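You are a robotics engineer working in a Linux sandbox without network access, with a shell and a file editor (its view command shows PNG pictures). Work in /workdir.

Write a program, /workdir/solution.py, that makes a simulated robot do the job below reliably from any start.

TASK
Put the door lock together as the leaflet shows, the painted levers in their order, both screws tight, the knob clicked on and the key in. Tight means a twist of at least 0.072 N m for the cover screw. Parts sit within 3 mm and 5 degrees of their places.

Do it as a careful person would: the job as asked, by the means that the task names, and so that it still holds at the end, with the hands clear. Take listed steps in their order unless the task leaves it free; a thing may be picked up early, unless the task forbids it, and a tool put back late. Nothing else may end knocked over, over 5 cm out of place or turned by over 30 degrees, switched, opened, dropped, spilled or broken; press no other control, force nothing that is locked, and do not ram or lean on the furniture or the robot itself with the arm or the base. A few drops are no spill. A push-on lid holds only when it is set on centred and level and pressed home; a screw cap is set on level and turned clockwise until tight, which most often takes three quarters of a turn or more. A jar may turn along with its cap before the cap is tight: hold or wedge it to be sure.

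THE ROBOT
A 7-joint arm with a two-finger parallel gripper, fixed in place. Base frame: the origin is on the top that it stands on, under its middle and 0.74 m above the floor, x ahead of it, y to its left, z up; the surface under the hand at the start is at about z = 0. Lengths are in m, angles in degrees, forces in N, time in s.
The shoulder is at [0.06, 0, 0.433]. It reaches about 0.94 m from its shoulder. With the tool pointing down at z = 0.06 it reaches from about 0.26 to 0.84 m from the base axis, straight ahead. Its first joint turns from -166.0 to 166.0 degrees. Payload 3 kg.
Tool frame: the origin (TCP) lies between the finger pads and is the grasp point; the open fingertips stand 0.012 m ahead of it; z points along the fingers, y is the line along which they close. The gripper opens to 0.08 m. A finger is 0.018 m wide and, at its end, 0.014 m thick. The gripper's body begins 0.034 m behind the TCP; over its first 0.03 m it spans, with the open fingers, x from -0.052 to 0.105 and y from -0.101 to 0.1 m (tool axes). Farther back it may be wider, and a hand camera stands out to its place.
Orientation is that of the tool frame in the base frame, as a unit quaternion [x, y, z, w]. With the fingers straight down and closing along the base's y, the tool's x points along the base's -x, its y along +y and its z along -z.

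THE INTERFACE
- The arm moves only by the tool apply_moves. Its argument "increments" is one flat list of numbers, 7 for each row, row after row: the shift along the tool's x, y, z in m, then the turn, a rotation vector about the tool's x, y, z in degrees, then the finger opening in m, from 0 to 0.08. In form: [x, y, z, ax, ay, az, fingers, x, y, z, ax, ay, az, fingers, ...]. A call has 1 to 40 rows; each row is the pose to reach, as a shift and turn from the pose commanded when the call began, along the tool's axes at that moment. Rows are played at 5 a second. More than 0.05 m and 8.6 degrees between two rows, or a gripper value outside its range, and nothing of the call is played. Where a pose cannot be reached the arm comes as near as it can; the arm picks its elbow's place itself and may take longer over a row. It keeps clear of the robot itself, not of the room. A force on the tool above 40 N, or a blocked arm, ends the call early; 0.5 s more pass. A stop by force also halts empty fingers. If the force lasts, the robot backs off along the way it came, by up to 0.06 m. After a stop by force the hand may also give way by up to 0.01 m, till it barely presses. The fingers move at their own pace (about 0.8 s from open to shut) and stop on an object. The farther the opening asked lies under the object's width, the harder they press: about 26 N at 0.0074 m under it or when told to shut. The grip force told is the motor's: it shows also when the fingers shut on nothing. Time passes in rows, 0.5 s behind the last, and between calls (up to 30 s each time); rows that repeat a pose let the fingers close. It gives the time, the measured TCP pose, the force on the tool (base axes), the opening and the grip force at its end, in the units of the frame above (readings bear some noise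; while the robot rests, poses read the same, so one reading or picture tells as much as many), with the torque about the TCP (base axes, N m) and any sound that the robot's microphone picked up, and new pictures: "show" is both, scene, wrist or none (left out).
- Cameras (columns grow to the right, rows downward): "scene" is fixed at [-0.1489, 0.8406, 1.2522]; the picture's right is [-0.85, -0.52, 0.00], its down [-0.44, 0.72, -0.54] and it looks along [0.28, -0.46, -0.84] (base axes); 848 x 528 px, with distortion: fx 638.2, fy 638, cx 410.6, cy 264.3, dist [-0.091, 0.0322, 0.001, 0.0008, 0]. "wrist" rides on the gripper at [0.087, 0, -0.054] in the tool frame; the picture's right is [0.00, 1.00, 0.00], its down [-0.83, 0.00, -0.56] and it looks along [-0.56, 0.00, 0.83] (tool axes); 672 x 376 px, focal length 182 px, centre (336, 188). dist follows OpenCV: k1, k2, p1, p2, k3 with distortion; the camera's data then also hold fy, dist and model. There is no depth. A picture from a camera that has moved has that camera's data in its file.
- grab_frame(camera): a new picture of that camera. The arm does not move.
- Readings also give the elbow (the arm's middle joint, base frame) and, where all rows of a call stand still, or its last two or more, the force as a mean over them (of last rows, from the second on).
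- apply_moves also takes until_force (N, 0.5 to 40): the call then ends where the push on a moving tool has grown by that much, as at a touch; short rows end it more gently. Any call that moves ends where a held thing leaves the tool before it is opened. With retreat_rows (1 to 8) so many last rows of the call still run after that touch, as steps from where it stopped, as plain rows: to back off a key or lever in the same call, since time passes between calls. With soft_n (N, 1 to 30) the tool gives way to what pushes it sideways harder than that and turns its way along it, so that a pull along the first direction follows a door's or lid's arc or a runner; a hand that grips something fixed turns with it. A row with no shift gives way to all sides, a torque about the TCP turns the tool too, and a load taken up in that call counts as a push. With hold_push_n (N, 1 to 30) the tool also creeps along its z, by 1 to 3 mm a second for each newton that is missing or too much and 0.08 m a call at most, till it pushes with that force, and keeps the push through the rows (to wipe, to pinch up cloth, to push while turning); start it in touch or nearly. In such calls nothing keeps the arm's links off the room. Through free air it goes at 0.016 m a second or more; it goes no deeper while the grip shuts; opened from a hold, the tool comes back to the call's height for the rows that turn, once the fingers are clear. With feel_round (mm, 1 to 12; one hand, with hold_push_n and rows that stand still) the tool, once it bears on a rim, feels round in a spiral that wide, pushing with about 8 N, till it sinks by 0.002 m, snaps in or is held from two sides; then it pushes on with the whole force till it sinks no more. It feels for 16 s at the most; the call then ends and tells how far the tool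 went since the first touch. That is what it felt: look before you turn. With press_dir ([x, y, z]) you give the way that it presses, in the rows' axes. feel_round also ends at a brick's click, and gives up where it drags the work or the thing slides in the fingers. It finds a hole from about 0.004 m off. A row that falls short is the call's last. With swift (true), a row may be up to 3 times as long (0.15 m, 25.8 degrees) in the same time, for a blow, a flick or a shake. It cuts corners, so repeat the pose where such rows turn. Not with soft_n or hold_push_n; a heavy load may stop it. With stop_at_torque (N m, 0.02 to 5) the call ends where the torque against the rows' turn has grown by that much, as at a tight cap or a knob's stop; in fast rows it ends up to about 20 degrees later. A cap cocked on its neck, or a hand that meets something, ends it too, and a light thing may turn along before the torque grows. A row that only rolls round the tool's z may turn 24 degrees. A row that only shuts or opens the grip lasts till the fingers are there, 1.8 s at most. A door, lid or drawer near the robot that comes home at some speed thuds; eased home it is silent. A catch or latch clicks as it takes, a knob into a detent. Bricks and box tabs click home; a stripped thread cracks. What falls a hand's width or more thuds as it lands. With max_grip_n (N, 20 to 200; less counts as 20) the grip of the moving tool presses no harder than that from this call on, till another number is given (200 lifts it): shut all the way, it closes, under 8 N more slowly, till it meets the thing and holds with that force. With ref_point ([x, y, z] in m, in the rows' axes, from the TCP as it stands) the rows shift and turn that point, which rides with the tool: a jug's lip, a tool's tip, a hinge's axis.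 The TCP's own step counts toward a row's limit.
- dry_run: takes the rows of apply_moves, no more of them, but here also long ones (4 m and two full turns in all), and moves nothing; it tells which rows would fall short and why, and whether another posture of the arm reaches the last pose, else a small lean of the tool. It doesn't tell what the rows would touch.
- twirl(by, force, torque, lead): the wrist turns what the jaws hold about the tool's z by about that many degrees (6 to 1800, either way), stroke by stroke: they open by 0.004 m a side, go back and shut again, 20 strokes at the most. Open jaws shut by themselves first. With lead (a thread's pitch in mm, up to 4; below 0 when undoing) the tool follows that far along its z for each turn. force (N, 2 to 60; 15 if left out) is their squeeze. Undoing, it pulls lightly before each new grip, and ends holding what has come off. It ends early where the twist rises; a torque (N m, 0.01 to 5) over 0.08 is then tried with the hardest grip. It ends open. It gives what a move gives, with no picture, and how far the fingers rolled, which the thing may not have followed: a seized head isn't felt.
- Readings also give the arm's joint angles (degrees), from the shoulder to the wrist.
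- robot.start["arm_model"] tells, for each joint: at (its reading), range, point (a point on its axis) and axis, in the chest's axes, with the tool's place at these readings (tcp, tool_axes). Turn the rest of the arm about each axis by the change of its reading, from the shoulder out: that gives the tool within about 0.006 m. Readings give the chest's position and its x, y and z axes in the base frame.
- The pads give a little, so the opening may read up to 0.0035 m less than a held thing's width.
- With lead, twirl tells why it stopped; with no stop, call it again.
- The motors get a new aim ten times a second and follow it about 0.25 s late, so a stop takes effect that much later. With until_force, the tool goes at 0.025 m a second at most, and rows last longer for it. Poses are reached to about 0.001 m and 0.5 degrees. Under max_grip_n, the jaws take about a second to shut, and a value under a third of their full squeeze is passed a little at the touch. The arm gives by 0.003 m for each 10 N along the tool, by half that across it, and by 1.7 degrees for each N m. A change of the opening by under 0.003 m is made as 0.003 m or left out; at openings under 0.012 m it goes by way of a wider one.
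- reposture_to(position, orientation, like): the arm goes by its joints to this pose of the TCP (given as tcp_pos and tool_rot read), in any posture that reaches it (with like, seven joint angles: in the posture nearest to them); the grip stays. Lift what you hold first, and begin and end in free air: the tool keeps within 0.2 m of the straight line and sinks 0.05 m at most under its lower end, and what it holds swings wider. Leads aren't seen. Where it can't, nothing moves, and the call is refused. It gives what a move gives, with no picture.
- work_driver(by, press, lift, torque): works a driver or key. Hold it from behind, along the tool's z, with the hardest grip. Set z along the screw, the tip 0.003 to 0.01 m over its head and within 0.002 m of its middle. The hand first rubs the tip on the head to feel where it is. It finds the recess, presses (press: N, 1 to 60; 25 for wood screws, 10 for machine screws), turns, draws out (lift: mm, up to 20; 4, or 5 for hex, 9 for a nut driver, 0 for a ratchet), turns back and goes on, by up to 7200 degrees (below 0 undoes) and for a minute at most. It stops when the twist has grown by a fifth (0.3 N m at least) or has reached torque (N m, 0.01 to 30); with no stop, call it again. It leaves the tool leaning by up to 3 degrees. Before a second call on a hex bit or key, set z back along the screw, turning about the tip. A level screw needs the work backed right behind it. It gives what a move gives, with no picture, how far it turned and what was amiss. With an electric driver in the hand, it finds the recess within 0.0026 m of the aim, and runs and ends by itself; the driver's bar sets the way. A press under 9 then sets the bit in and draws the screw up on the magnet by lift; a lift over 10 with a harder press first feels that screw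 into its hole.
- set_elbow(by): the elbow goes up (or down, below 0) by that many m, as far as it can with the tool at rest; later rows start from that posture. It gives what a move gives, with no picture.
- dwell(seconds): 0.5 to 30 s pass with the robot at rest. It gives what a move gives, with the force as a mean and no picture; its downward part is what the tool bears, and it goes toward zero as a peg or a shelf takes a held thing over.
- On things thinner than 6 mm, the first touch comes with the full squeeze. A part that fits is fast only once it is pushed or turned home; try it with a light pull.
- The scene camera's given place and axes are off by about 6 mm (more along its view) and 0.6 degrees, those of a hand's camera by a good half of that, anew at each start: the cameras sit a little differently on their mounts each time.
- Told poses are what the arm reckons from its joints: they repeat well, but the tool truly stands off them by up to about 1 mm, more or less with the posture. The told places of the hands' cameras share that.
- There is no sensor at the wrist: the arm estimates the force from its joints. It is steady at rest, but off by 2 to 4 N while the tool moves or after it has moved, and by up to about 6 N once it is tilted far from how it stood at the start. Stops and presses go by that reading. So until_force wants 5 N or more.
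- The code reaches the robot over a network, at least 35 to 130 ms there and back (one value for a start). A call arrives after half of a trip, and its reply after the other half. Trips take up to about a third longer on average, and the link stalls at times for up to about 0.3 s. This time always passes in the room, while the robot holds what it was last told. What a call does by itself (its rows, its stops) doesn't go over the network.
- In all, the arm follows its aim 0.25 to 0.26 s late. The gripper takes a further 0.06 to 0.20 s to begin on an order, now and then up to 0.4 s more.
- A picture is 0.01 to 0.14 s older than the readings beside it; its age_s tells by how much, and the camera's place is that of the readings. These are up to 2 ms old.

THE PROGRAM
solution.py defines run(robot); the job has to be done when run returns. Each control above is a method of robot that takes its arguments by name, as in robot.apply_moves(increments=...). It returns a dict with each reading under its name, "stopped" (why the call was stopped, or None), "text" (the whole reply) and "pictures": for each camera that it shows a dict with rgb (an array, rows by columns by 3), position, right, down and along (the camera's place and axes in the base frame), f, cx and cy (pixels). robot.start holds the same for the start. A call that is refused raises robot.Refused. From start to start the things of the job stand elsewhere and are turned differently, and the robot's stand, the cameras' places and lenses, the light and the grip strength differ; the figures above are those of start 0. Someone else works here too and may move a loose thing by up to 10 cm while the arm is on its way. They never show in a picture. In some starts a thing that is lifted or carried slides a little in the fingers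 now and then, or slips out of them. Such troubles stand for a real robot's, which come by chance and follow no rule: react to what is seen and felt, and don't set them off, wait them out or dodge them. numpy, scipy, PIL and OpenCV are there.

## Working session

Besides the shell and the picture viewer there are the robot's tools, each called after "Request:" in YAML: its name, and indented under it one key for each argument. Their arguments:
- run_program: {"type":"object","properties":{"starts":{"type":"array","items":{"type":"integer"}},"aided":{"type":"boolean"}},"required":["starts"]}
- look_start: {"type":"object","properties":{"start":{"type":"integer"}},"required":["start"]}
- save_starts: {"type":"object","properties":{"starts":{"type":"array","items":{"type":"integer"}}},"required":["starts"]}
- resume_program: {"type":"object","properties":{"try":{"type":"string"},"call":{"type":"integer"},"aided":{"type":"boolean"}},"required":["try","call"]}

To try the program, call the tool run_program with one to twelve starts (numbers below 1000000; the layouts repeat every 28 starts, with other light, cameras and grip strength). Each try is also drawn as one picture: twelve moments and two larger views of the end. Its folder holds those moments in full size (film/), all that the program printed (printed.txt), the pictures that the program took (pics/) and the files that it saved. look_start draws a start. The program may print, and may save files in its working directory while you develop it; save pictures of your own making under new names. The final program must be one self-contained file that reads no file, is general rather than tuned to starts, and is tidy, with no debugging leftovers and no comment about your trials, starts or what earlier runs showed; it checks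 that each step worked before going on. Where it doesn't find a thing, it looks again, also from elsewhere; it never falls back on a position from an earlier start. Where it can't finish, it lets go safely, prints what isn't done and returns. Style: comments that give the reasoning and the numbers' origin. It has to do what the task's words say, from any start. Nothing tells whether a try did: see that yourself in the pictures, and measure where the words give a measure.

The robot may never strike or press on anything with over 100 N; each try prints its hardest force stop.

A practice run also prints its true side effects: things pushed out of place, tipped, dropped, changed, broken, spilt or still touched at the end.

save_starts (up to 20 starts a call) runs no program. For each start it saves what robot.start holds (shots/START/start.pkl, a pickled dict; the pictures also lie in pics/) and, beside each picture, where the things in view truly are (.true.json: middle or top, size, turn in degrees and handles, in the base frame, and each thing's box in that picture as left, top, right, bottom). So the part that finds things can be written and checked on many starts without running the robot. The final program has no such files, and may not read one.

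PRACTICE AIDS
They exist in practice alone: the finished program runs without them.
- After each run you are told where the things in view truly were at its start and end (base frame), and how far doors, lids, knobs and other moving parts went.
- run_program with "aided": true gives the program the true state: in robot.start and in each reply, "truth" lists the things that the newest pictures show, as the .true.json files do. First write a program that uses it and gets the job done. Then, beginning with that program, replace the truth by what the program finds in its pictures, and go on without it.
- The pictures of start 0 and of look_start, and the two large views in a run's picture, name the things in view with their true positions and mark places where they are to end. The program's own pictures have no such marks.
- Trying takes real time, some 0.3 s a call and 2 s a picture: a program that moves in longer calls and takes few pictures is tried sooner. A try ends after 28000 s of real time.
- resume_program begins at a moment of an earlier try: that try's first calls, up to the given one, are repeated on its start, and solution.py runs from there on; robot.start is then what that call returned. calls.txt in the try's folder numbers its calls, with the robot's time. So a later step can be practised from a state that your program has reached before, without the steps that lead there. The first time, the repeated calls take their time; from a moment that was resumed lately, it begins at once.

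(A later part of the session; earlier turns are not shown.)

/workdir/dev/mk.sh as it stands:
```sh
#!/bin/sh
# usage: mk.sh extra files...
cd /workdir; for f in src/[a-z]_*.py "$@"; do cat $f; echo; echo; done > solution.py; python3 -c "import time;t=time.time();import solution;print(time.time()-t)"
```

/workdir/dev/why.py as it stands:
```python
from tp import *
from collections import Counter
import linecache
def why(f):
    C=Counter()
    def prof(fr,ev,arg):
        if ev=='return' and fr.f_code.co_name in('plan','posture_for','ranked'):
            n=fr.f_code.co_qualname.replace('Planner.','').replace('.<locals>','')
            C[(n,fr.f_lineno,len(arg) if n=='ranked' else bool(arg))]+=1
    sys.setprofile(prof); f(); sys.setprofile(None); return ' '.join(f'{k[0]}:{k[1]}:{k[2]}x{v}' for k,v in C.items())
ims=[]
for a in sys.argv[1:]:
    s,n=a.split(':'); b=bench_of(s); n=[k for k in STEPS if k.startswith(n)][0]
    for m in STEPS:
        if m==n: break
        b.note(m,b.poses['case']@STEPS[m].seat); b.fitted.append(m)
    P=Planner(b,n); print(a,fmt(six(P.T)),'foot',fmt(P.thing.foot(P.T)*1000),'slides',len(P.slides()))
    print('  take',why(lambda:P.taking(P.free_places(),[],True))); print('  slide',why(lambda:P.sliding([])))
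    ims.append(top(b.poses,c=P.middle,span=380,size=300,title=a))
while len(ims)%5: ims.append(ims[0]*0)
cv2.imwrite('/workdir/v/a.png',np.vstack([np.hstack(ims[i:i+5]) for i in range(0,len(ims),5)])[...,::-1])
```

```bash
cd /workdir; cat src/f_arm.py src/h_bench.py; cat src/d_parts.py
```

```text
# ----------------------------------------------------------------------------
# Moving the arm
# ----------------------------------------------------------------------------

class Setback(Exception):
    """A step did not work out; the text says how."""


class NoWay(Setback):
    """The arm cannot get somewhere; nothing was touched."""


class NotFound(Setback):
    """A thing is nowhere to be seen."""


class Arm:
    def __init__(self, robot):
        self.robot, self.rng, self.mount = robot, np.random.default_rng(0), TOLD_MOUNT
        self.note(robot.start)
        self.aim, self.opening = self.T, min(self.width, 0.08)
        self.load, self.refused = np.zeros((0, 4)), []

    def note(self, reply):
        self.reply, self.stopped = reply, reply.get('stopped')
        self.q, self.force = np.array(reply['joint angles']), np.array(reply['ft_force'])
        self.T = pose(reply['tcp_pos'], Rotation.from_quat(reply['tool_rot']).as_matrix())
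        self.width = reply['gripper_width']

    def heard(self):
        return ' '.join(line for line in self.reply['text'].splitlines() if 'heard' in line)

    def outline(self):
        """The hand and what it carries, as spheres."""
        return np.concatenate([hand_spheres(max(self.width, self.opening)), self.load])

    def play(self, poses, opening=None, **options):
        """One row for each pose. Rows count from the pose last commanded, so that is kept track of."""
        self.opening = self.opening if opening is None else float(np.clip(opening, 0, 0.08))
        steps = inv(self.aim) @ np.array(poses)
        rows = np.c_[steps[:, :3, 3], turn_of(steps), np.full(len(steps), self.opening)]
        self.note(self.robot.apply_moves(increments=rows.ravel().tolist(), **options))
        yielded = self.stopped or 'hold_push_n' in options or 'soft_n' in options
        self.aim = self.T if yielded else poses[-1]

    def line(self, goal, step=0.03, still=0, **options):
        way = inv(self.aim) @ goal
        count = int(max(length(way[:3, 3]) / step, length(turn_of(way)) / 7)) + 1
        poses = list(between(self.aim, goal, np.arange(1, count + 1) / count)) + [goal] * still
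        for start in range(0, len(poses), 40):
            self.play(poses[start:start + 40], **options)
            if self.stopped:
                break

    def move(self, goal, step=0.03, **options):
        """A straight move on which nothing should be met."""
        self.line(goal, step, **options)
        if self.stopped or length((self.T - goal)[:3, 3]) > 6 * MM:
            self.aim = self.T
            raise Setback(f'the hand did not arrive ({self.stopped})')

    def feel(self, goal, force=6, step=1.5 * MM):
        """A slow move that ends at a touch; tells whether there was one."""
        self.line(goal, step, until_force=force)
        return bool(self.stopped)

    def press(self, poses, force, **options):
        """Rows during which the tool keeps pushing straight down."""
        self.play(poses, hold_push_n=force, press_dir=(-self.aim[2, :3]).tolist(), **options)

    def set_fingers(self, opening, **options):
        self.play([self.aim] * 3, opening, **options)

    def can_follow(self, poses):
        """Whether the controller, which keeps its own distance from the robot's body, would go that way."""
        steps = inv(self.aim) @ np.array(poses)
        rows = np.c_[steps[:, :3, 3], turn_of(steps), np.full(len(steps), self.opening)]
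        return 'row' not in str(self.robot.dry_run(increments=rows.ravel().tolist()).get('would fall short'))

    def strain(self, q):
        """What speaks against postures: a leaning elbow, a joint near its end, a folded arm, an earlier refusal."""
        refused = sum(np.abs(q - other)[..., :6].max(-1) < 20 for other in self.refused)
        folded = np.maximum(q[..., 3] - 155, 0) * (1 + np.maximum(np.abs(q[..., 4]) - 40, 0) / 10)
        return np.abs(q[..., 2]) + 10 * np.maximum(25 - slack(q), 0) + 3 * folded + 300 * refused

    def posture_for(self, path, blocks):
        """The best posture at the end of a path from which the arm can follow it back, and its strain; or None."""
        q = postures(path[0])
        q = q[slack(q) > 2]
        if not len(q):
            return None
        q = q[np.argsort(self.strain(q) + 0.3 * np.abs(q - self.q).sum(1))[:24]]
        q = np.concatenate([[q], *([follow(q, path[1:])] if len(path) > 1 else [])])
        room = clearance(q, PALM_SPHERES[:0], blocks).min(0)
        strain = self.strain(q).max(0) + 5 * np.maximum(30 - room / MM, 0)
        good = (room > 6 * MM) & (slack(q).min(0) > 2) & (clearance(q, PALM_SPHERES, []).min(0) > 2 * MM)
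        best = np.where(good, strain + 0.3 * np.abs(q[-1] - self.q).sum(1), np.inf).argmin()
        return (q[-1, best], strain[best]) if good[best] else None

    def travel(self, goal, blocks):
        """Go to a posture by the joints, 25 mm clear of everything."""
        route = plan_route(self.q, goal, self.outline(), blocks, 25 * MM, self.rng)
        if route is None:
            self.refused.append(goal)
            raise NoWay('there is no free way for the arm')
        for a, b in zip(route, route[1:]):
            count = int(np.abs((b - a) * [1, 1, 1, 1, 1, 1, 0.3]).max() / 60) + 1
            for q in np.linspace(a, b, count + 1)[1:]:
                if not self.reposture(q):
                    self.refused.append(goal)
                    raise NoWay('the arm refused a move')

    def reposture(self, q, halvings=2):
        """One leg of a route. If the controller refuses it, it is halved; a short rest is done as a straight move."""
        T = tool_pose(q)
        try:
            self.note(self.robot.reposture_to(position=T[:3, 3].tolist(), like=q.tolist(),
                                              orientation=Rotation.from_matrix(T[:3, :3]).as_quat().tolist()))
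        except self.robot.Refused:
            if np.abs(q - self.q)[:6].max() > 16:
                return halvings and self.reposture((self.q + q) / 2, halvings - 1) and self.reposture(q, halvings - 1)
            if not self.can_follow([T]):
                return False
            self.line(T)
        self.aim = self.T if self.stopped else T
        if self.stopped:
            raise Setback(f'the arm was stopped on its way ({self.stopped})')
        return True

    def look(self):
        self.play([self.aim], show='wrist')
        picture = self.reply['pictures']['wrist']
        # Counting the next rows from the measured pose takes out what the arm lags behind its aim.
        self.aim = self.T = camera_pose(picture) @ inv(TOLD_MOUNT)
        return View(self.T, self.mount, picture, self.width)
# ----------------------------------------------------------------------------
# What is known of the bench, and looking it over
# ----------------------------------------------------------------------------

FIXTURES = ['case', 'leaflet', 'drivers', 'rack', 'pin block']
PARTS = [name for name, thing in THINGS.items() if thing.loose]
SCREWS = ['first screw', 'second screw']

# Merits (see Search.judge): a thing in plain view, one that may be a look-alike, one that is half covered.
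SURE, FAIR, POOR = 0.9, 0.76, 0.6


def spread_over(area, spacing=0.025):
    """Points all over an area, at the height of a lying part."""
    points = carry(area.T, grid(*(np.arange(-h, h + MM, spacing) for h in area.half[:2]), [0]))
    return points[gap(points[:, None], 0, [area]) < MM] * [1, 1, 0] + 18 * MM * Z


class Bench:
    def __init__(self, arm):
        self.arm, self.rng, self.poses = arm, arm.rng, {'stand': np.eye(4)}
        self.unknown_height, self.evidence, self.merits, self.guesses, self.fitted = 265, [], {}, {}, []

    def others(self, *left_out):
        return [(THINGS[name], T) for name, T in self.poses.items() if name not in left_out]

    def frame(self):
        """The bench's own axes, from the foot of the leaflet: x along the bench, y toward the wall."""
        return pose(self.poses['leaflet'][:3, 3], rot(2, yaw_of(self.poses['case'])))

    def blocks(self, *left_out):
        """The bench, the wall, the leaflet with its easel, and the other known things as obstacles."""
        room = [slab(0)]
        if 'leaflet' in self.poses:
            room += [block(self.frame(), (-3000, 220, 0), (3000, 600, 2000)),
                     block(self.poses['leaflet'], (-213, 0, -100), (213, 310, 2)),
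                     block(self.poses['leaflet'] @ pose(R=LEAFLET_LEAN.T), (-213, 0, 0), (213, 300, 20))]
        if 'drivers' in self.poses:
            # The electric driver's direction bar sticks out 20 mm at its side.
            room.append(block(self.poses['drivers'], (30, -42, 70), (56, 42, 120)))
        return room + [b for thing, T in self.others('stand', 'leaflet', *left_out) for b in thing.blocks(T)]

    def air_blocks(self):
        """Obstacles for the ways between tasks: these also pass over anything that has been overlooked or moved."""
        return self.blocks() + [slab(self.unknown_height)]

    def vantages(self, points, distance, blocks):
        """Free tool poses that look at some of the points, and how well each shows each point (0 to 1)."""
        rng, count = self.rng, 1500
        R = rot(2, rng.uniform(0, 360, count)) @ FINGERS_DOWN @ rot(1, rng.choice([0, 0, 0, 15, 30], count))
        rays = np.c_[rng.normal(0, 0.4, count), rng.uniform(-0.85, 0.2, count), np.ones(count)]
        rays = carry(self.arm.mount, rays * distance * rng.triangular(0.7, 0.8, 1.7, (count, 1)))
        tools, hand = pose(rng.choice(points, count) - np.einsum('nij,nj->ni', R, rays), R), self.arm.outline()
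        tools = tools[gap(carry(tools, hand[:, :3]), hand[:, 3], blocks + STAND) > 28 * MM]
        cameras = tools @ self.arm.mount
        x, y, z = np.moveaxis(carry(inv(cameras), points), -1, 0)
        rays = unit(cameras[:, None, :3, 3] - points).astype(np.float32)
        # The picture spans 1.85 by 1.03 focal lengths each way, and the fingers begin 0.29 below its middle.
        framed = (np.abs(x) < 1.6 * z) & (y > -0.93 * z) & (y < 0.27 * z) & (rays[..., 2] > 0.55)
        slanting = np.clip(2.7 - 2 * rays[..., 2], 0, 1)
        return tools, rays, framed * slanting * (distance / np.maximum(z, distance)) ** 3

    def look_over(self, points, distance, times, left_out=(), apart=30):
        """Pictures that show each point from about that distance and from so many sides, so many degrees apart."""
        arm, screens = self.arm, self.blocks(*left_out) + STAND
        blocks = self.air_blocks()
        tools, rays, worth = self.vantages(points, distance, blocks)
        wanted, checked, views, enough = np.full(len(points), float(times)), np.zeros(len(tools), bool), [], 0.3
        for _ in range(min(2 * len(tools), 900)):
            way = inv(arm.T) @ tools
            gain = worth @ np.sqrt(wanted / times)
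            best = (gain / (1 + length(way[:, :3, 3]) + length(turn_of(way)) / 300) * (gain > enough)).argmax()
            if gain[best] <= enough:
                break
            if not checked[best]:
                checked[best], framed = True, np.flatnonzero(worth[best])
                worth[best, framed] *= ~shadowed(spot(tools[best], arm.mount[:3, 3]), points[framed], screens)
                continue
            seen, posture = worth[best].copy(), arm.posture_for([tools[best]], blocks)
            worth[best] = 0
            if posture is None:
                continue
            try:
                arm.travel(posture[0], blocks)
            except NoWay:
                continue
            views.append(arm.look())
            enough, wanted = max(enough, 0.06 * gain[best]), np.maximum(wanted - (seen > 0.5 * seen.max()), 0)
            worth *= 1 - (seen > 0.5 * seen.max()) * np.clip(1 - length(rays - rays[best]) / np.radians(apart), 0, 1)
        return views

    def ring_of_views(self):
        """Pictures from high above, all round the robot; the fingers stand differently in each, for calibrating."""
        arm, views = self.arm, []
        arm.line(at(z=max(0, 340 - arm.aim[2, 3] / MM)) @ arm.aim)
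        for i, azimuth in enumerate(np.arange(-75, 76, 25) * (-1 if arm.aim[1, 3] > 0 else 1)):
            radius, pitch = ((470, 10), (380, 20))[i % 2]
            T = at(yaw=azimuth) @ at(radius, 0, 340) @ pose(R=FINGERS_DOWN @ rot(1, pitch))
            arm.travel(arm.posture_for([T], [])[0], [slab(self.unknown_height)])
            arm.play([arm.aim] * 5, (20 + 10 * i) * MM)
            views.append(arm.look())
        return views

    def weigh(self, views):
        """From now on, go by these pictures."""
        if not views:
            raise NoWay('the camera cannot be brought to see the place')
        self.evidence = [Evidence(view, self.wood) for view in views]
        for name, T in self.poses.items():
            self.note(name, T)

    def note(self, name, T):
        self.poses[name] = self.guesses[name] = T
        for picture in self.evidence:
            picture.explain(name, T, self.others(name))

    def forget(self, name):
        self.poses.pop(name, None)
        for picture in self.evidence:
            picture.forget(name)

    def seek(self, name, least, area=None, sites=0):
        """Weigh the last guess at a thing's pose against what a search turns up; keep the best if it has that merit."""
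        self.forget(name)
        search, thing = Search(self, name), THINGS[name]
        areas = [] if area is None else search.sites(area, sites) if sites else [area]
        guesses = [T for part in areas for T in search.run(part)[:2 if sites else 4]]
        results = [search.judge(T) for T in guesses + [self.guesses.get(name)] if T is not None]
        if not results:
            return False
        if guesses and name in PARTS:
            T = max(results, key=first)[1]
            results += [search.judge(T @ pose(thing.middle, rot(axis, 180)) @ pose(-thing.middle)) for axis in range(3)]
        self.merits[name], T = max(results, key=first)
        self.guesses[name] = thing.levelled(thing.upright_twin(T))
        if self.merits[name] > least:
            self.note(name, self.guesses[name])
        return name in self.poses

    def find_fixtures(self):
        """Other jobs stand farther along the bench, so all is sought round the case once that is found."""
        for least in (SURE, FAIR, FAIR, POOR):
            for name in FIXTURES:
                area = around(self.middle('case'), 550) if 'case' in self.poses else around(SHOULDER, 950)
                if name not in self.poses:
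                    self.seek(name, least, area)
        return all(name in self.poses for name in FIXTURES)

    def find_parts(self, area):
        """Large parts and clear cases first: each takes its edges out of the search for the rest."""
        for names in ([name for name in PARTS if name not in SCREWS], SCREWS):
            for least, sites in ((SURE, 0), (FAIR, 5), (POOR, 3)):
                for name in names:
                    if name in ('key', 'spindle') and name not in self.poses:
                        self.seek(name, FAIR, around(self.middle('pin block'), 100))
                    if name not in self.poses:
                        self.seek(name, least, area, sites)

    def review(self, names):
        """Check known things against the pictures, where two of them show the thing well."""
        for name in names:
            thing, T = THINGS[name], self.poses[name]
            if (Search(self, name).view_weights(carry(T, thing.swatches(T, 12))) > 0).mean(1).sum() > 1.5:
                self.seek(name, FAIR) or self.seek(name, 0.45, self.surroundings(name, 25))

    def survey(self, area):
        self.weigh(self.look_over(spread_over(area), 0.24, 3))
        self.review([name for name in FIXTURES[1:] + self.loose() if gap(self.middle(name)[None], 0, [area]) < 0])
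        self.find_parts(area)

    def inspect(self, name):
        """Look closely at the place where a part is thought to be, and at its neighbours. Tells whether it is there."""
        thing, T = THINGS[name], self.guesses[name]
        near = [other for other in self.loose() if other != name
                and length(self.middle(other) - self.middle(name)) < thing.radius + THINGS[other].radius + 0.02]
        points = carry(T, thing.swatches(T, 8)) + 2 * MM * Z
        self.weigh(self.look_over(points, 0.15 + 0.4 * thing.radius, 3, PARTS + ['pin block'], 55))
        wider = self.surroundings(name, 50)
        self.seek(name, POOR, self.surroundings(name, 25))
        trace('inspect', name, len(self.evidence), self.merits[name], self.guesses[name])
        self.review(near)
        for other in PARTS:
            if other not in self.poses:
                self.seek(other, FAIR, wider)
        return name in self.poses

    def locate(self, name):
        """Find a part as it lies now: where it was last seen, else round that place, else on the whole bench."""
        areas = [self.workplace(300), self.workplace(450)]
        if name in self.guesses:
            areas.insert(0, self.surroundings(name, 130))
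            if self.inspect(name):
                return
        for area in areas:
            self.survey(area)
            if name in self.guesses and self.inspect(name):
                return
        raise NotFound(f'the {name} was not found')

    def loose(self):
        return [name for name in PARTS if name in self.poses and name not in self.fitted]

    def surroundings(self, name, margin):
        return around(self.middle(name), THINGS[name].radius / MM + margin)

    def middle(self, name):
        return spot(self.guesses[name], THINGS[name].middle)

    def workplace(self, margin):
        """The stretch of the bench that the fixtures stand on, and so many mm more to either side."""
        along = [spot(inv(self.frame()), self.poses[name][:3, 3])[0] / MM for name in FIXTURES if name in self.poses]
        return block(self.frame(), (min(along) - margin, -560, -100), (max(along) + margin, 100, 400))
# ----------------------------------------------------------------------------
# The things of the job, measured from close pictures (mm). Each stands on z = 0
# of its frame and is turned as it sits in the case: x toward the keep, y toward
# the snib.
# ----------------------------------------------------------------------------

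BOARD, FLOOR, RIM = 22, 25, 45
SPINDLE_AXIS, KEY_AXIS, PIVOT = (14, 16), (5, -42), (-46, -14)
POSTS = ((-62, 18), (60, 16))


def ring(outer, inner, z0, z1, x=0, y=0):
    return prism(circle(outer, x, y), z0, z1, [circle(inner, x, y)])


def case_solids():
    walls = [(-80, -77, -65, 65), (-77, 80, -65, -62), (-77, 21.6, 62, 65), (42.4, 80, 62, 65),
             (77, 80, -62, -30), (77, 80, 2, 31), (77, 80, 53, 62)]
    ribs = [(-24, -12, -3.5, -0.3), (-24, -12, -27.7, -24.5), (-33.8, -30.7, -22, -6), (-33, -13, 31.6, 34.5),
            (-33, -13, 49.5, 52.4), (28, 40, 34.5, 37.5), (28, 40, 46.5, 49.5)]
    return ([box(-104.4, 127.6, -91.6, 91.6, 0, BOARD), box(-80, 80, -65, 65, BOARD, FLOOR),
             box(80, 115.5, -71.3, 71.3, BOARD, FLOOR), box(16, 48, 65, 78, BOARD, FLOOR),
             box(-46.5, -42, 34.5, 49.5, FLOOR, 39),
             ring(11, 7.3, FLOOR, 28, *SPINDLE_AXIS), ring(5.5, 3.5, FLOOR, 28, *KEY_AXIS),
             lathe([(7.5, FLOOR), (7.5, 29)], *PIVOT), lathe([(3.5, 29), (3.5, 41.8), (1.8, RIM)], *PIVOT)]
            + [box(*wall, FLOOR, RIM) for wall in walls] + [box(*rib, FLOOR, 28.8) for rib in ribs]
            + [ring(6.5, 2.8, FLOOR, RIM, *post) for post in POSTS]
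            + [lathe([(3, FLOOR), (3, 38.5), (1.6, 41)], 101, y) for y in (-63, 63)]
            + [lathe([(4.5, BOARD), (4.5, 23.5)], x, y) for x in (-94, 117.3) for y in (-81.4, 81.4)])


def lever(colour, belly):
    """A lever about its pivot hole; the five differ in how far the belly bulges."""
    outline = [(-10, -7), (-7, -10), (22.5, -10), (35, -belly), (65, -belly), (74.5, -12), (92, -12), (92, 12),
               (10, 12), (-7, 10), (-10, 7)]
    return Thing(colour, [prism(outline, 0, 2.4, [circle(4.1), rectangle(60, 68, -7.2, 7.2), rectangle(72, 80, -4.3, 4.3)]),
                          mark(rectangle(8, 56, -9.2, 11), 2.4)], ((9, -9, 2.4), (55, 9, 2.4)))


def knob_solids():
    rings = ((20, 11.6, 26), (25.9, 16.1, 30), (27, 16.5, 40.4), (24.5, 13.4, 44), (18.1, 10, 47.7))
    return [lathe([(11, 0), (11, 26)]), loft([level(circle(1) * [a, b], z) for a, b, z in rings])]


UPRIGHT, LEAFLET_LEAN = np.eye(3), rot(0, 60)
HALVES, QUARTERS, ALL_ROUND = (rot(2, np.arange(0, 360, step)) for step in (180, 90, 15))
SCREW = Thing('grey', [lathe([(2.3, 0), (2.3, 11.7)]), lathe([(4.3, 11.7), (4.3, 14.1), (3.3, 15.5)])],
              spacing=1, spins=2, twins=ALL_ROUND)
THINGS = {
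    'stand': Thing('grey', [box(-200, 160, -200, 200, 70, 100), lathe([(115, 0), (115, 70)], sides=40)],
                   None, UPRIGHT, 4),
    'case': Thing('grey', case_solids(), ((-75, -60, 25), (112, 60, 27)), UPRIGHT),
    'leaflet': Thing('grey', [box(-210, 210, 0, 305, -1, 0)], ((-208, 2, 0), (208, 303, 0)), LEAFLET_LEAN, 4),
    'drivers': Thing('green', [box(-95, 95, -35, 35, 0, 70), box(23, 63, -20, 20, 110, 224),
                               lathe([(14, 100), (14, 196)], -40.5, 0)], ((25, -17, 130), (60, 17, 224)), UPRIGHT, 4),
    'rack': Thing('wood', [box(-130, 130, -128, 128, 0, 6)]
                  + [box(x - 4, x + 4, -119, 119, 6, 14.8) for x in (-102, -42, 40, 100)], None, UPRIGHT, 4),
    'pin block': Thing('wood', [box(-79, 79, -20, 20, 0, 22.6)], None, UPRIGHT, 2),
    'cover': Thing('grey', [prism(rectangle(-80, 80, -65, 65), 0, 2.5,
                                  [circle(3.1, *POSTS[0]), circle(3.1, *POSTS[1]), circle(7.7, *SPINDLE_AXIS)]),
                            box(-57.2, -18.1, -33, -21, 2.5, 12.5), lathe([(13.8, 2.5), (13.8, 8.5)], 5, -46.5),
                            mark(circle(4, *KEY_AXIS), 8.5), mark(rectangle(2.4, 7.6, -55.7, -45), 8.5)]),
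    'keep': Thing('grey', [box(-15.4, 15.4, -71, 71, 21, 23.3), box(12.6, 15.4, -71, 71, 0, 21),
                           box(-15.4, 12.6, -71, -55, 0, 21), box(-15.4, 12.6, 55, 71, 0, 21)]),
    'red lever': lever('red', 13.4), 'blue lever': lever('blue', 15.3), 'green lever': lever('green', 14.3),
    'orange lever': lever('orange', 16.2), 'yellow lever': lever('yellow', 17.2),
    'latch bolt': Thing('grey', [box(-50.5, -43.4, -12, 10.6, 0, 15), box(-43.4, 12.7, -2, 6, 0, 13), moved(
        prism([(12.7, 0), (50.3, 0), (50.3, 2.8), (37.8, 17), (12.7, 17)], -12, 8), rot(0, 90))]),
    'deadbolt': Thing('brass', [box(-62, 26.8, -9.8, 9.8, 0, 3.1), box(26.8, 62.1, -14.8, 14.8, 0, 15.9),
                                lathe([(3, 3), (3, 15.8), (1.6, 19)], -2, 0)]),
    'knob': Thing('brass', knob_solids(), twins=HALVES),
    'rose': Thing('brass', [lathe([(20, 0), (20, 7.5), (17.3, 10)], sides=32), mark(circle(6.1), 10)],
                  spins=2, twins=ALL_ROUND),
    'snib': Thing('brass', [box(-14, 14, 2.3, 12.3, 0, 19), box(-9.3, 9.3, -3.2, 2.3, 0, 14),
                            box(-8, 8, -12.3, -3.2, 0, 14)]),
    'follower': Thing('brass', [lathe([(6.8, 0), (6.8, 3.5)]), lathe([(10, 3.5), (10, 16.5)]),
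                                box(-9, -2.2, 4, 20.5, 4, 14.6),
                                prism(circle(6.8), 16.5, 22.5, [rectangle(-4.3, 4.3, -4.3, 4.3)])]),
    'key': Thing('grey', [moved(prism(circle(13, 0, 59.7), -2.2, 2.2, [circle(5.6, 0, 62.4)]), rot(2, 90) @ rot(0, 90)),
                          lathe([(2.9, 0), (2.9, 48)]), box(-1.3, 1.3, -12.8, -2, 5, 18.2)]),
    'spindle': Thing('grey', [box(-4, 4, -4, 4, 0, 56)], twins=np.r_[QUARTERS, QUARTERS @ rot(0, 180)]),
    'spring': Thing('striped', [moved(lathe([(6.6, -17.2), (6.6, 17.2)]), rot(1, 90))], spins=0, twins=HALVES,
                    coils=[moved(lathe([(6.7, x), (6.7, x + 2)]), rot(1, 90)) for x in (-12, -1, 10)]),
    'first screw': SCREW, 'second screw': SCREW,
}
```

```bash
cd /workdir/dev; ./mk.sh; timeout -s INT 300 python3 why.py 9:blue 14:blue 24:blue 8:keep 20:rose 23:rose 6:spring 8:spring 23:spring 27:snib 3:first 3:second 21:cover
```

```text
1.1601767539978027
9:blue [186.8 165.7 15.3 2.5 -2.1 -91.8] foot 14.13 slides 1953
  take ranked:208:0x1
  slide ranked:208:10x1 sliding.plan:281:Falsex8 sliding.plan:273:Falsex2
14:blue [156 182.1 15.8 1.7 -1.1 -47.7] foot 15.44 slides 1922
  take ranked:208:0x1
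  slide ranked:208:8x1 sliding.plan:281:Falsex7 sliding.plan:273:Falsex1
24:blue [200 156.9 15.3 0 0 -93.6] foot 15.27 slides 1899
  take ranked:208:0x1
  slide ranked:208:9x1 sliding.plan:281:Falsex7 sliding.plan:273:Falsex2
8:keep [334.3 -774.4 -0.8 0.8 0.8 -90.3] foot -1.17 slides 598
  take ranked:208:142x1 Arm.posture_for:91:Falsex142 taking.plan:190:Falsex142
  slide ranked:208:325x1 sliding.plan:281:Falsex3 sliding.plan:273:Falsex2
20:rose [162.4 162.4 0 -0.4 -0.7 -59.3] foot -0.21 slides 486
  take ranked:208:0x1
  slide ranked:208:2x1 sliding.plan:273:Falsex2
23:rose [204.5 -94 0.5 0 0 179.3] foot 0.5 slides 36
  take ranked:208:0x1
  slide ranked:208:9x1 sliding.plan:281:Falsex5 sliding.plan:273:Falsex4
6:spring [385.5 495.3 9.4 0 0 175.7] foot 2.83 slides 0
  take ranked:208:120x1 taking.plan:176:Falsex120
  slide ranked:208:266x1 sliding.plan:273:Falsex257 sliding.plan:281:Falsex9
8:spring [72.7 -176.6 6.1 0.4 0.2 -106.7] foot -0.58 slides 666
  take ranked:208:0x1
  slide ranked:208:2x1 sliding.plan:273:Falsex2
23:spring [163.6 -186.3 6.7 0 0 18.9] foot 0.06 slides 614
  take ranked:208:0x1
  slide ranked:208:0x1
27:snib [437.5 48.8 -0.5 0 0 -163.1] foot -0.5 slides 24
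  take ranked:208:0x1
  slide ranked:208:0x1
3:first [399.2 -367.8 1.9 0.5 1.1 -49.9] foot 1.87 slides 1340
  take ranked:208:47x1 Arm.posture_for:98:Truex54 ranked:208:20x2 setting.plan:151:Truex48 taking.plan:194:Truex6 ranked:208:19x1 ranked:208:17x2 ranked:208:18x1 setting.plan:148:Falsex1
  slide ranked:208:99x1 Arm.posture_for:98:Truex6 sliding.plan:280:Truex6 sliding.plan:281:Falsex1
3:second [479.8 -63.2 3.1 -43.1 72.5 51.3] foot 0.7 slides 252
  take ranked:208:4x1 taking.plan:176:Falsex4
  slide ranked:208:15x1 sliding.plan:273:Falsex8 sliding.plan:281:Falsex7
21:cover [145.4 -155.4 -0.6 -0.4 0.5 -140.7] foot -1.4 slides 405
  take ranked:208:0x1
  slide ranked:208:1x1 sliding.plan:281:Falsex1
```

View /workdir/v/a.png

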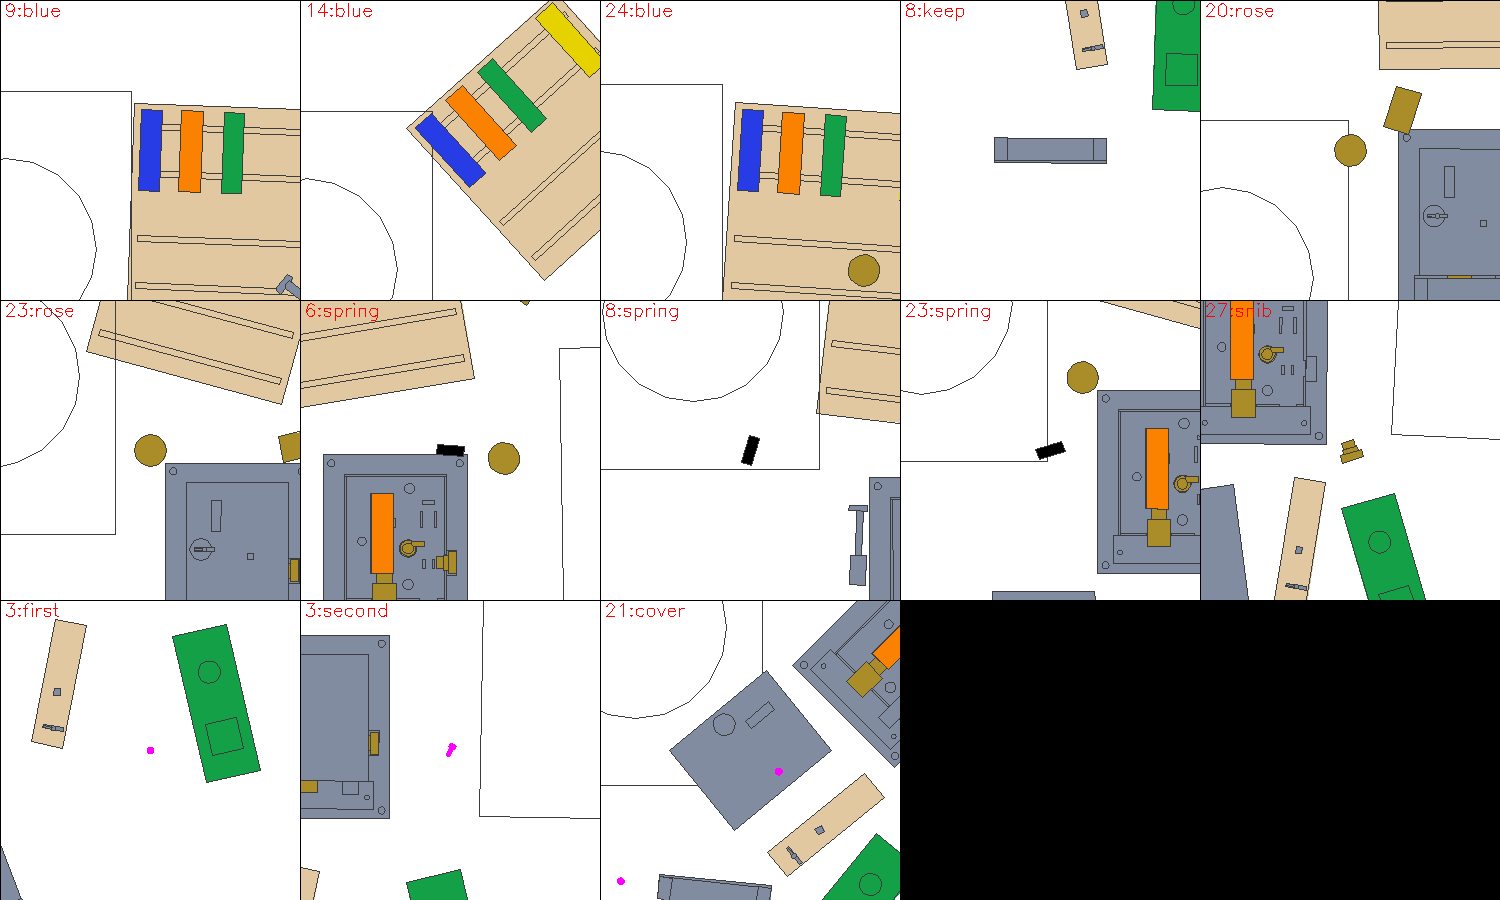

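```bash
cd /workdir; cat src/b_kinematics.py; sed -n 60,167p src/a_geometry.py
```

```text
# ----------------------------------------------------------------------------
# The arm's kinematics and outline
# ----------------------------------------------------------------------------

# Link lengths and joint ranges as robot.start["arm_model"] gives them, written
# for the posture in which all readings are zero (the arm points straight up).
SHOULDER = np.array([0.06, 0.0, 0.433])
UPPER_ARM = np.array([0.0825, 0.0, 0.316])
FOREARM = np.array([-0.0825, 0.0, 0.384])
WRIST_TO_TCP = np.array([-0.088, 0.0, 0.207])
RANGES = np.array([[-164, 164], [-99, 99], [-164, 164], [6, 174], [-164, 164], [-33, 120], [-209, 119]], float)
FINGERS_DOWN = np.diag([-1.0, 1.0, -1.0])
FINGERTIP = 12 * MM

# The robot's own stand: its plate (which overhangs the bench), the foot under
# it, the base, and the column of the first joint.
STAND = [block(np.eye(4), *corners) for corners in (
    ((-200, -200, 70), (160, 200, 100)), ((-115, -115, 0), (115, 115, 70), True),
    ((-100, -98, 100), (135, 98, 240)), ((-5, -65, 240), (125, 65, 500)),
    ((-200, -200, 100), (-110, 200, 1500)))]


def links(q):
    """Frames of the upper arm, the forearm, the wrist and the tool for joint angles (... x 7)."""
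    q = np.asarray(q, float)
    R3 = rot(2, q[..., 0]) @ rot(1, q[..., 1]) @ rot(2, q[..., 2])
    R4 = R3 @ rot(1, q[..., 3])
    R5 = R4 @ rot(2, q[..., 4])
    R6 = R5 @ rot(1, q[..., 5])
    wrist = SHOULDER + R3 @ UPPER_ARM + R4 @ FOREARM
    return (pose(SHOULDER, R3), pose(wrist, R5), pose(wrist, R6),
            pose(wrist + R6 @ WRIST_TO_TCP, R6 @ rot(2, q[..., 6])))


def tool_pose(q):
    return links(q)[3]


def slack(q):
    """Degrees left to the nearest end of a joint's range."""
    return np.minimum(q - RANGES[:, 0], RANGES[:, 1] - q).min(-1)


def postures(T, step=8.0):
    """All postures that reach a tool pose, in closed form for a series of last joint angles."""
    q7 = np.arange(RANGES[6, 0] + 4, RANGES[6, 1], step)
    R6 = T[:3, :3] @ rot(2, -q7)
    reach = T[:3, 3] - R6 @ WRIST_TO_TCP - SHOULDER
    a, b = length(UPPER_ARM), length(FOREARM)
    found = []
    with np.errstate(invalid='ignore', divide='ignore'):
        bend = np.arccos((length(reach) ** 2 - a * a - b * b) / (2 * a * b))
        q4 = np.degrees(bend + np.arctan2(*UPPER_ARM[::2]) - np.arctan2(*FOREARM[::2]))
        u = rot(1, -q4) @ UPPER_ARM + FOREARM
        w = np.einsum('nji,nj->ni', R6, reach)
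        roll = np.degrees(np.arcsin(-w[:, 1] / u[:, 0]))
        for q5 in (roll, wrap(180 - roll)):
            q6 = wrap(np.degrees(np.arctan2(u[:, 0] * np.cos(np.radians(q5)), u[:, 2]) - np.arctan2(w[:, 0], w[:, 2])))
            M = R6 @ rot(1, -q6) @ rot(2, -q5) @ rot(1, -q4)
            for s in (1, -1):
                q1 = np.degrees(np.arctan2(s * M[:, 1, 2], s * M[:, 0, 2]))
                q3 = np.degrees(np.arctan2(s * M[:, 2, 1], -s * M[:, 2, 0]))
                found.append(np.stack([q1, s * tilt_of(M), q3, q4, q5, q6, q7], 1))
    q = np.concatenate(found)
    return q[slack(q) > 0]


def follow(q, path):
    """Postures (steps x n x 7) along tool poses, by the least joint motion, as the controller moves."""
    q, out = np.array(q, float), []
    for T in path:
        for _ in range(2):
            upper, fore, wrist, tool = links(q)
            axes = np.stack([np.broadcast_to(Z, (len(q), 3)), rot(2, q[:, 0]) @ Y, upper[:, :3, 2], upper[:, :3, 1],
                             fore[:, :3, 2], fore[:, :3, 1], tool[:, :3, 2]], 1)
            pivots = np.stack([upper[:, :3, 3]] * 3 + [spot(upper, UPPER_ARM)] + [wrist[:, :3, 3]] * 2
                              + [tool[:, :3, 3]], 1)
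            J = np.concatenate([np.cross(axes, tool[:, None, :3, 3] - pivots), axes], 2)
            error = np.c_[T[:3, 3] - tool[:, :3, 3], np.radians(turn_of(T @ inv(tool)))]
            q = q + np.degrees(J @ np.linalg.solve(np.swapaxes(J, 1, 2) @ J + 1e-5 * np.eye(6), error[..., None]))[..., 0]
        out.append(q)
    return np.array(out)


def spheres(*groups):
    """Spheres (x, y, z, radius) from groups of coordinates in mm."""
    return np.concatenate([grid(*(np.atleast_1d(v) for v in group)) for group in groups]) * MM


# The links and the hand as spheres, sized from pictures of the robot.
LINK_SPHERES = (
    spheres((82, [-50, 50], 316, 62)),
    spheres((0, 0, [-290, -220], 60), (0, 40, -170, 50), (0, 85, [-120, -60], 44), (0, 78, 0, 58)),
    spheres((0, 0, 0, 56), (-88, 0, [-40, 5, 50], 48)))
PALM_SPHERES = spheres(
    ([-12, 12], np.linspace(-92, 92, 14), -42, 8), (0, np.linspace(-82, 82, 7), [-62, -104], 24),
    (0, [-66, 66], -130, 30), (95, [-8, 8], -66, 21), (40, 0, -90, 12), (62, 0, -80, 12),
    (-41, [-7, 7], [-52, -72], 13))


def finger_spheres(opening):
    one = spheres(([-5.5, 0, 5.5], [4, 10.5], [8, 0], 4), ([-5, 5], 13, -11, 6), ([-5, 5], 19, -22, 7))
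    one[:, 1] += opening / 2
    return np.concatenate([one, one * [1, -1, 1, 1]])


@lru_cache(None)
def finger_skin(opening, half_width=9):
    """Both fingers' outsides as small spheres, for work in tight places. Behind the pads the fingers thicken."""
    xs, rings = np.linspace(1.2 - half_width, half_width - 1.2, 6), []
    for z in (7, 3, -1, -6, -11, -16, -21, -26, -32):
        ys = np.linspace(1.2, np.interp(z, [-26, -6], [27, 14.3]) - 1.2, 5)
        rings += [(xs, ys[[0, -1]], z, 1.2), (xs[[0, -1]], ys[1:-1], z, 1.2)]
    one = spheres((xs, np.linspace(1.2, 13.1, 5), 10.8, 1.2), *rings) + [0, opening / 2, 0, 0]
    return np.concatenate([one, one * [1, -1, 1, 1]])


def hand_spheres(opening):
    return np.concatenate([PALM_SPHERES, finger_spheres(opening)])


def clearance(q, hand, blocks):
    """Least distance of the arm and the hand's spheres to the blocks, the stand and the shoulder."""
    groups = LINK_SPHERES + (hand,)
    points = np.concatenate([carry(T, s[:, :3]) for T, s in zip(links(q), groups)], -2)
    radii = np.concatenate([s[:, 3] for s in groups])
    n = len(LINK_SPHERES[0])
    least = gap(points, radii, blocks + STAND)
    for side, drop in ((-0.065, 0), (0.065, 0), (-0.04, 0.09), (0.04, 0.09)):
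        bulge = SHOULDER + rot(2, q[..., 0]) @ np.array([0, side, -drop])
        least = np.minimum(least, (length(points[..., n:, :] - bulge[..., None, :]) - radii[n:]).min(-1) - 0.06)
    return least


def plan_route(start, goal, hand, blocks, margin, rng):
    """Postures between which the joints can run straight with the margin kept (a two-tree random search).

    Near either end, which may itself be closer to something, the margin grows with the tool's way.
    """
    ends = np.array([start, goal])
    end_room = clearance(ends, hand, blocks) - 1.5 * MM
    end_points = tool_pose(ends)[:, :3, 3]

    def free_share(a, b):
        """How much of the way from a to b is free."""
        f = np.linspace(0, 1, int(np.abs((b - a) * [1, 1, 0.7, 0.7, 0.4, 0.4, 0.25]).sum() / 2.5) + 3)
        q = a + f[:, None] * (b - a)
        away = length(tool_pose(q)[:, None, :3, 3] - end_points)
        hit = clearance(q, hand, blocks) < np.minimum(margin, (end_room + 0.15 * away).min(1))
        return f[max(hit.argmax() - 2, 0)] if hit.any() else 1.0

    if free_share(start, goal) == 1:
        return [start, goal]
    for height in end_points[:, 2].max() + np.array([0, 0.03, 0.07, 0.12, 0.18, 0.26]):
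        raised = [follow([q], pose(np.linspace(0, height - z, 5)[1:, None] * Z) @ tool_pose(q))[-1, 0]
                  for q, z in zip(ends, end_points[:, 2]) if height > z + 5 * MM]
        route = [start, *raised, goal]
        if all(slack(q) > 2 for q in raised) and all(free_share(a, b) == 1 for a, b in zip(route, route[1:])):
            return route
    trees = [[[start]], [[goal]]]
    for attempt in range(300):
        grown, other = trees[attempt % 2], trees[1 - attempt % 2]
        # Samples lean back and open the elbow, which lifts the hand over the bench.
        sample = start + rng.uniform(-0.1, 1.1) * (goal - start) + rng.normal(0, 6 + attempt / 3, 7)
        sample[1] *= rng.uniform(0, 1)
        sample[3] -= rng.uniform(0, 30)
        sample = np.clip(sample, RANGES[:, 0] + 6, RANGES[:, 1] - 6)
        branch = min(grown, key=lambda way: length(way[-1] - sample))
        share = free_share(branch[-1], sample)
        if share == 0:
            continue
        branch = branch + [branch[-1] + share * (sample - branch[-1])]
        grown.append(branch)
        meeting = min(other, key=lambda way: length(way[-1] - branch[-1]))
        if free_share(branch[-1], meeting[-1]) == 1:
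            way = (branch + meeting[::-1])[::1 if attempt % 2 == 0 else -1]
            route, i = [way[0]], 0
            while i < len(way) - 1:
                i = next(j for j in range(len(way) - 1, i, -1) if j == i + 1 or free_share(way[i], way[j]) == 1)
                route.append(way[i])
            return route
    return None
    return np.linalg.inv(T)


def carry(T, points):
    """Points (n x 3) carried by one pose or a stack of poses."""
    return points @ np.swapaxes(T[..., :3, :3], -1, -2) + T[..., None, :3, 3]


def spot(T, point):
    """One point carried by a pose."""
    return T[..., :3, :3] @ point + T[..., :3, 3]


def length(v):
    return np.sqrt(np.einsum('...i,...i->...', v, v))


def unit(v):
    return v / np.maximum(length(v), 1e-12)[..., None]


def wrap(degrees, period=360):
    return (degrees + period / 2) % period - period / 2


def yaw_of(T):
    return np.degrees(np.arctan2(T[..., 1, 0], T[..., 0, 0]))


def tilt_of(T):
    return np.degrees(np.arccos(np.clip(T[..., 2, 2], -1, 1)))


def between(A, B, fractions):
    """Poses on the straight way from A to B."""
    f = np.asarray(fractions, float)[:, None]
    D = inv(A) @ B
    return A @ pose(f * D[:3, 3], turn(f * turn_of(D)))


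def along(corners, step):
    """Poses at most a step apart on the straight ways from corner to corner."""
    legs = [between(A, B, np.linspace(0, 1, int(length((B - A)[:3, 3]) / step) + 2)[1:])
            for A, B in zip(corners, corners[1:])]
    return np.concatenate([[corners[0]], *legs])


def grid(*axes):
    """Every combination of the given values, one per row."""
    return np.stack(np.meshgrid(*axes, indexing='ij'), -1).reshape(-1, len(axes)).astype(float)


def nudge(motion):
    """Small motion(s), in mm and degrees, as pose(s)."""
    return pose(motion[..., :3] * MM, turn(motion[..., 3:]))


Block = namedtuple('Block', 'T half round bounds')


def block(T, low, high, round_=False):
    """An obstacle: the box, or upright cylinder, between two corners (mm) in frame T."""
    T, half = T @ pose(np.add(low, high) * MM / 2), np.subtract(high, low) * MM / 2
    extent = np.abs(T[:3, :3]) @ half
    return Block(T, half, round_, (T[:3, 3] - extent).tolist() + (T[:3, 3] + extent).tolist())


def slab(height):
    return block(np.eye(4), (-3000, -3000, -200), (3000, 3000, height))


def around(point, radius):
    """The area within so many mm of a point."""
    return block(pose(point * [1, 1, 0]), (-radius, -radius, -100), (radius, radius, 400), True)


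def nearby(blocks, points, margin):
    (x0, y0, z0), (x1, y1, z1) = (points.min(0) - margin).tolist(), (points.max(0) + margin).tolist()
    return [b for b in blocks if b.bounds[0] < x1 and b.bounds[1] < y1 and b.bounds[2] < z1
            and b.bounds[3] > x0 and b.bounds[4] > y0 and b.bounds[5] > z0]


def gap(points, radii, blocks, horizon=0.04):
    """Least distance (up to the horizon) between spheres (... x n x 3) and blocks; negative where they overlap."""
    best = np.full(points.shape[:-2], horizon)
    if not points.size:
        return best
    flat = np.ascontiguousarray(points.reshape(-1, 3).T, np.float32)
    for T, half, round_, _ in nearby(blocks, flat.T, horizon + np.max(radii)):
        R = T[:3, :3].T.astype(np.float32)
        d = np.abs(R @ flat - (R @ T[:3, 3:]).astype(np.float32))
        if round_:
            d[0], d[1] = np.sqrt(d[0] * d[0] + d[1] * d[1]), -1
        d -= half[:, None].astype(np.float32)
        outside = np.maximum(d, 0)
        d = np.sqrt((outside * outside).sum(0)) + np.minimum(d.max(0), 0)
        best = np.minimum(best, (d.reshape(points.shape[:-1]) - radii).min(-1))
    return best


def shadowed(eye, points, blocks):
    """Which points (n x 3) the blocks hide from an eye."""
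    hidden = np.zeros(len(points), bool)
    for T, half, *_ in nearby(blocks, np.r_[points, [eye]], 0):
        origin, rays = (eye - T[:3, 3]) @ T[:3, :3], T[:3, :3].T @ (points - eye).T + 1e-12
        a, b = (-half - origin)[:, None] / rays, (half - origin)[:, None] / rays
        hidden |= np.maximum(np.minimum(a, b).max(0), 0) < np.minimum(np.maximum(a, b).min(0), 1)
    return hidden
```

```bash
cd /workdir; ls runs | tail -30; ls runs/021_start7 runs/021_start7/film
```

```text
017_start5
017_start7
017_start8
017_start9
018_start1
018_start10
018_start12
018_start17
019_start0
019_start11
019_start13
019_start19
019_start2
019_start22
019_start26
019_start5
019_start6
019_start7
020_start0
020_start1
020_start17
020_start7
021_start14
021_start15
021_start16
021_start23
021_start24
021_start25
021_start27
021_start7
runs/021_start7:
calls.txt
dbg.txt
film
film.png
log.pkl
pics
printed.txt
solution.py
state143.pkl
state179.pkl
state224.pkl
state265.pkl
state307.pkl
state343.pkl
trace.txt

runs/021_start7/film:
00_0s.png
01_25s.png
02_52s.png
03_86s.png
04_111s.png
05_145s.png
06_183s.png
07_237s.png
08_297s.png
09_386s.png
10_480s.png
11_575s.png
```

```bash
cd /workdir; sed -n '/^class Thing/,$p' src/c_shapes.py
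```

```text
class Thing(Shape):
    """A shape with what the search needs: its colour, points that have it, and the ways it can lie.

    A fixture has a stance. A round thing spins about one axis; twins are the turns that leave a thing alike.
    """

    def __init__(self, colour, solids, coloured=None, stance=None, spacing=1.5, spins=None, twins=(np.eye(3),), coils=()):
        super().__init__(solids, spacing)
        rng = np.random.default_rng(0)
        inner = rng.uniform(self.low, self.high, (1500, 3))
        self.inner = inner[self.holds(inner)]
        self.colour, self.centre, self.loose, self.spins = colour, self.inner.mean(0), stance is None, spins
        self.twins = pose(self.middle, np.array(twins)) @ pose(-self.middle)
        self.rests = self.stable_rests(rng) if self.loose else np.array([stance])
        self.tops = np.array([self.top(side, rng) if coloured is None else rng.uniform(*coloured, (48, 3)) * MM
                              for side in SIDES])

        # Edge points for the search, those first that show from most sides.
        looks = Shape([*solids, *coils], spacing) if coils else self
        shown = np.where(looks.sharp, 1, 0.3) * (0.3 if self.loose else 1e-6)
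        for eye in rot(2, np.arange(10, 360, 45)) @ np.array([0.15, 0, 0.25]) + self.middle:
            shown[looks.visible(eye)] += 1
        order = np.argsort(rng.exponential(size=len(shown)) / (shown * length(looks.steps)))
        self.samples = [a[order] for a in (looks.points, unit(looks.steps), looks.left, looks.right, looks.sharp)]

    def top(self, side, rng):
        """Points on the faces that look up when that side is up."""
        a, b, c = self.triangles.transpose(1, 0, 2)
        area = length(np.cross(b - a, c - a)) * (self.normals @ side > 0.6)
        chosen = rng.choice(len(area), 200, p=area / area.sum())
        points = np.einsum('ni,nij->nj', rng.dirichlet([1, 1, 1], 200), self.triangles[chosen])
        good = self.holds(points - 0.3 * MM * self.normals[chosen]) & ~self.hides(side + 0.01, points)
        return np.resize(points[good], (48, 3))

    def swatches(self, T, count):
        """Points to read the colour at. Upright faces of metal mirror the bench, so they lie on top."""
        return self.tops[(T[..., 2, :3] @ SIDES.T).argmax(-1), :count]

    def stable_rests(self, rng):
        """Upright for one half; for the other, on faces of the hull that the centre of mass lies over."""
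        hull = ConvexHull(self.corners)
        normals, offsets = hull.equations[:, :3], hull.equations[:, 3]
        feet = self.centre - normals * (normals @ self.centre + offsets)[:, None]
        a, b, c = self.corners[hull.simplices].transpose(1, 0, 2)
        chance = length(np.cross(b - a, c - a)) * ((feet @ normals.T + offsets).max(1) < 0.01 * MM)
        return np.array([np.eye(3)] * 24 + [Rotation.align_vectors(-Z, normal)[0].as_matrix()
                                            for normal in rng.choice(normals, 24, p=chance / chance.sum())])

    def poise(self, R):
        """Height of the centre of mass over the lowest corner. A thing that is let go tips the way that lowers it."""
        return (R[..., 2, :3] @ (self.centre - self.corners).T).max(-1)

    def upright_twin(self, T):
        """Of the poses that look the same, the most upright one; a round thing gets its y axis level."""
        twins = T @ (self.twins if self.spins is None else pose(R=rot(self.spins, np.arange(360))))
        return twins[(tilt_of(twins).round(1) + np.abs(twins[:, 2, 1]) * (self.spins is not None)).argmin()]

    def levelled(self, T):
        """The pose without a tilt that is too small for the pictures to tell."""
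        if tilt_of(T) > (13 if self.radius < 10 * MM else np.degrees(1.3 * MM / self.radius)):
            return T
        return pose(spot(T, self.middle), rot(2, yaw_of(T))) @ pose(-self.middle)

    def foot(self, T):
        """Height of the lowest corner."""
        return (T[..., 2, :3] @ self.corners.T).min(-1) + T[..., 2, 3]
```

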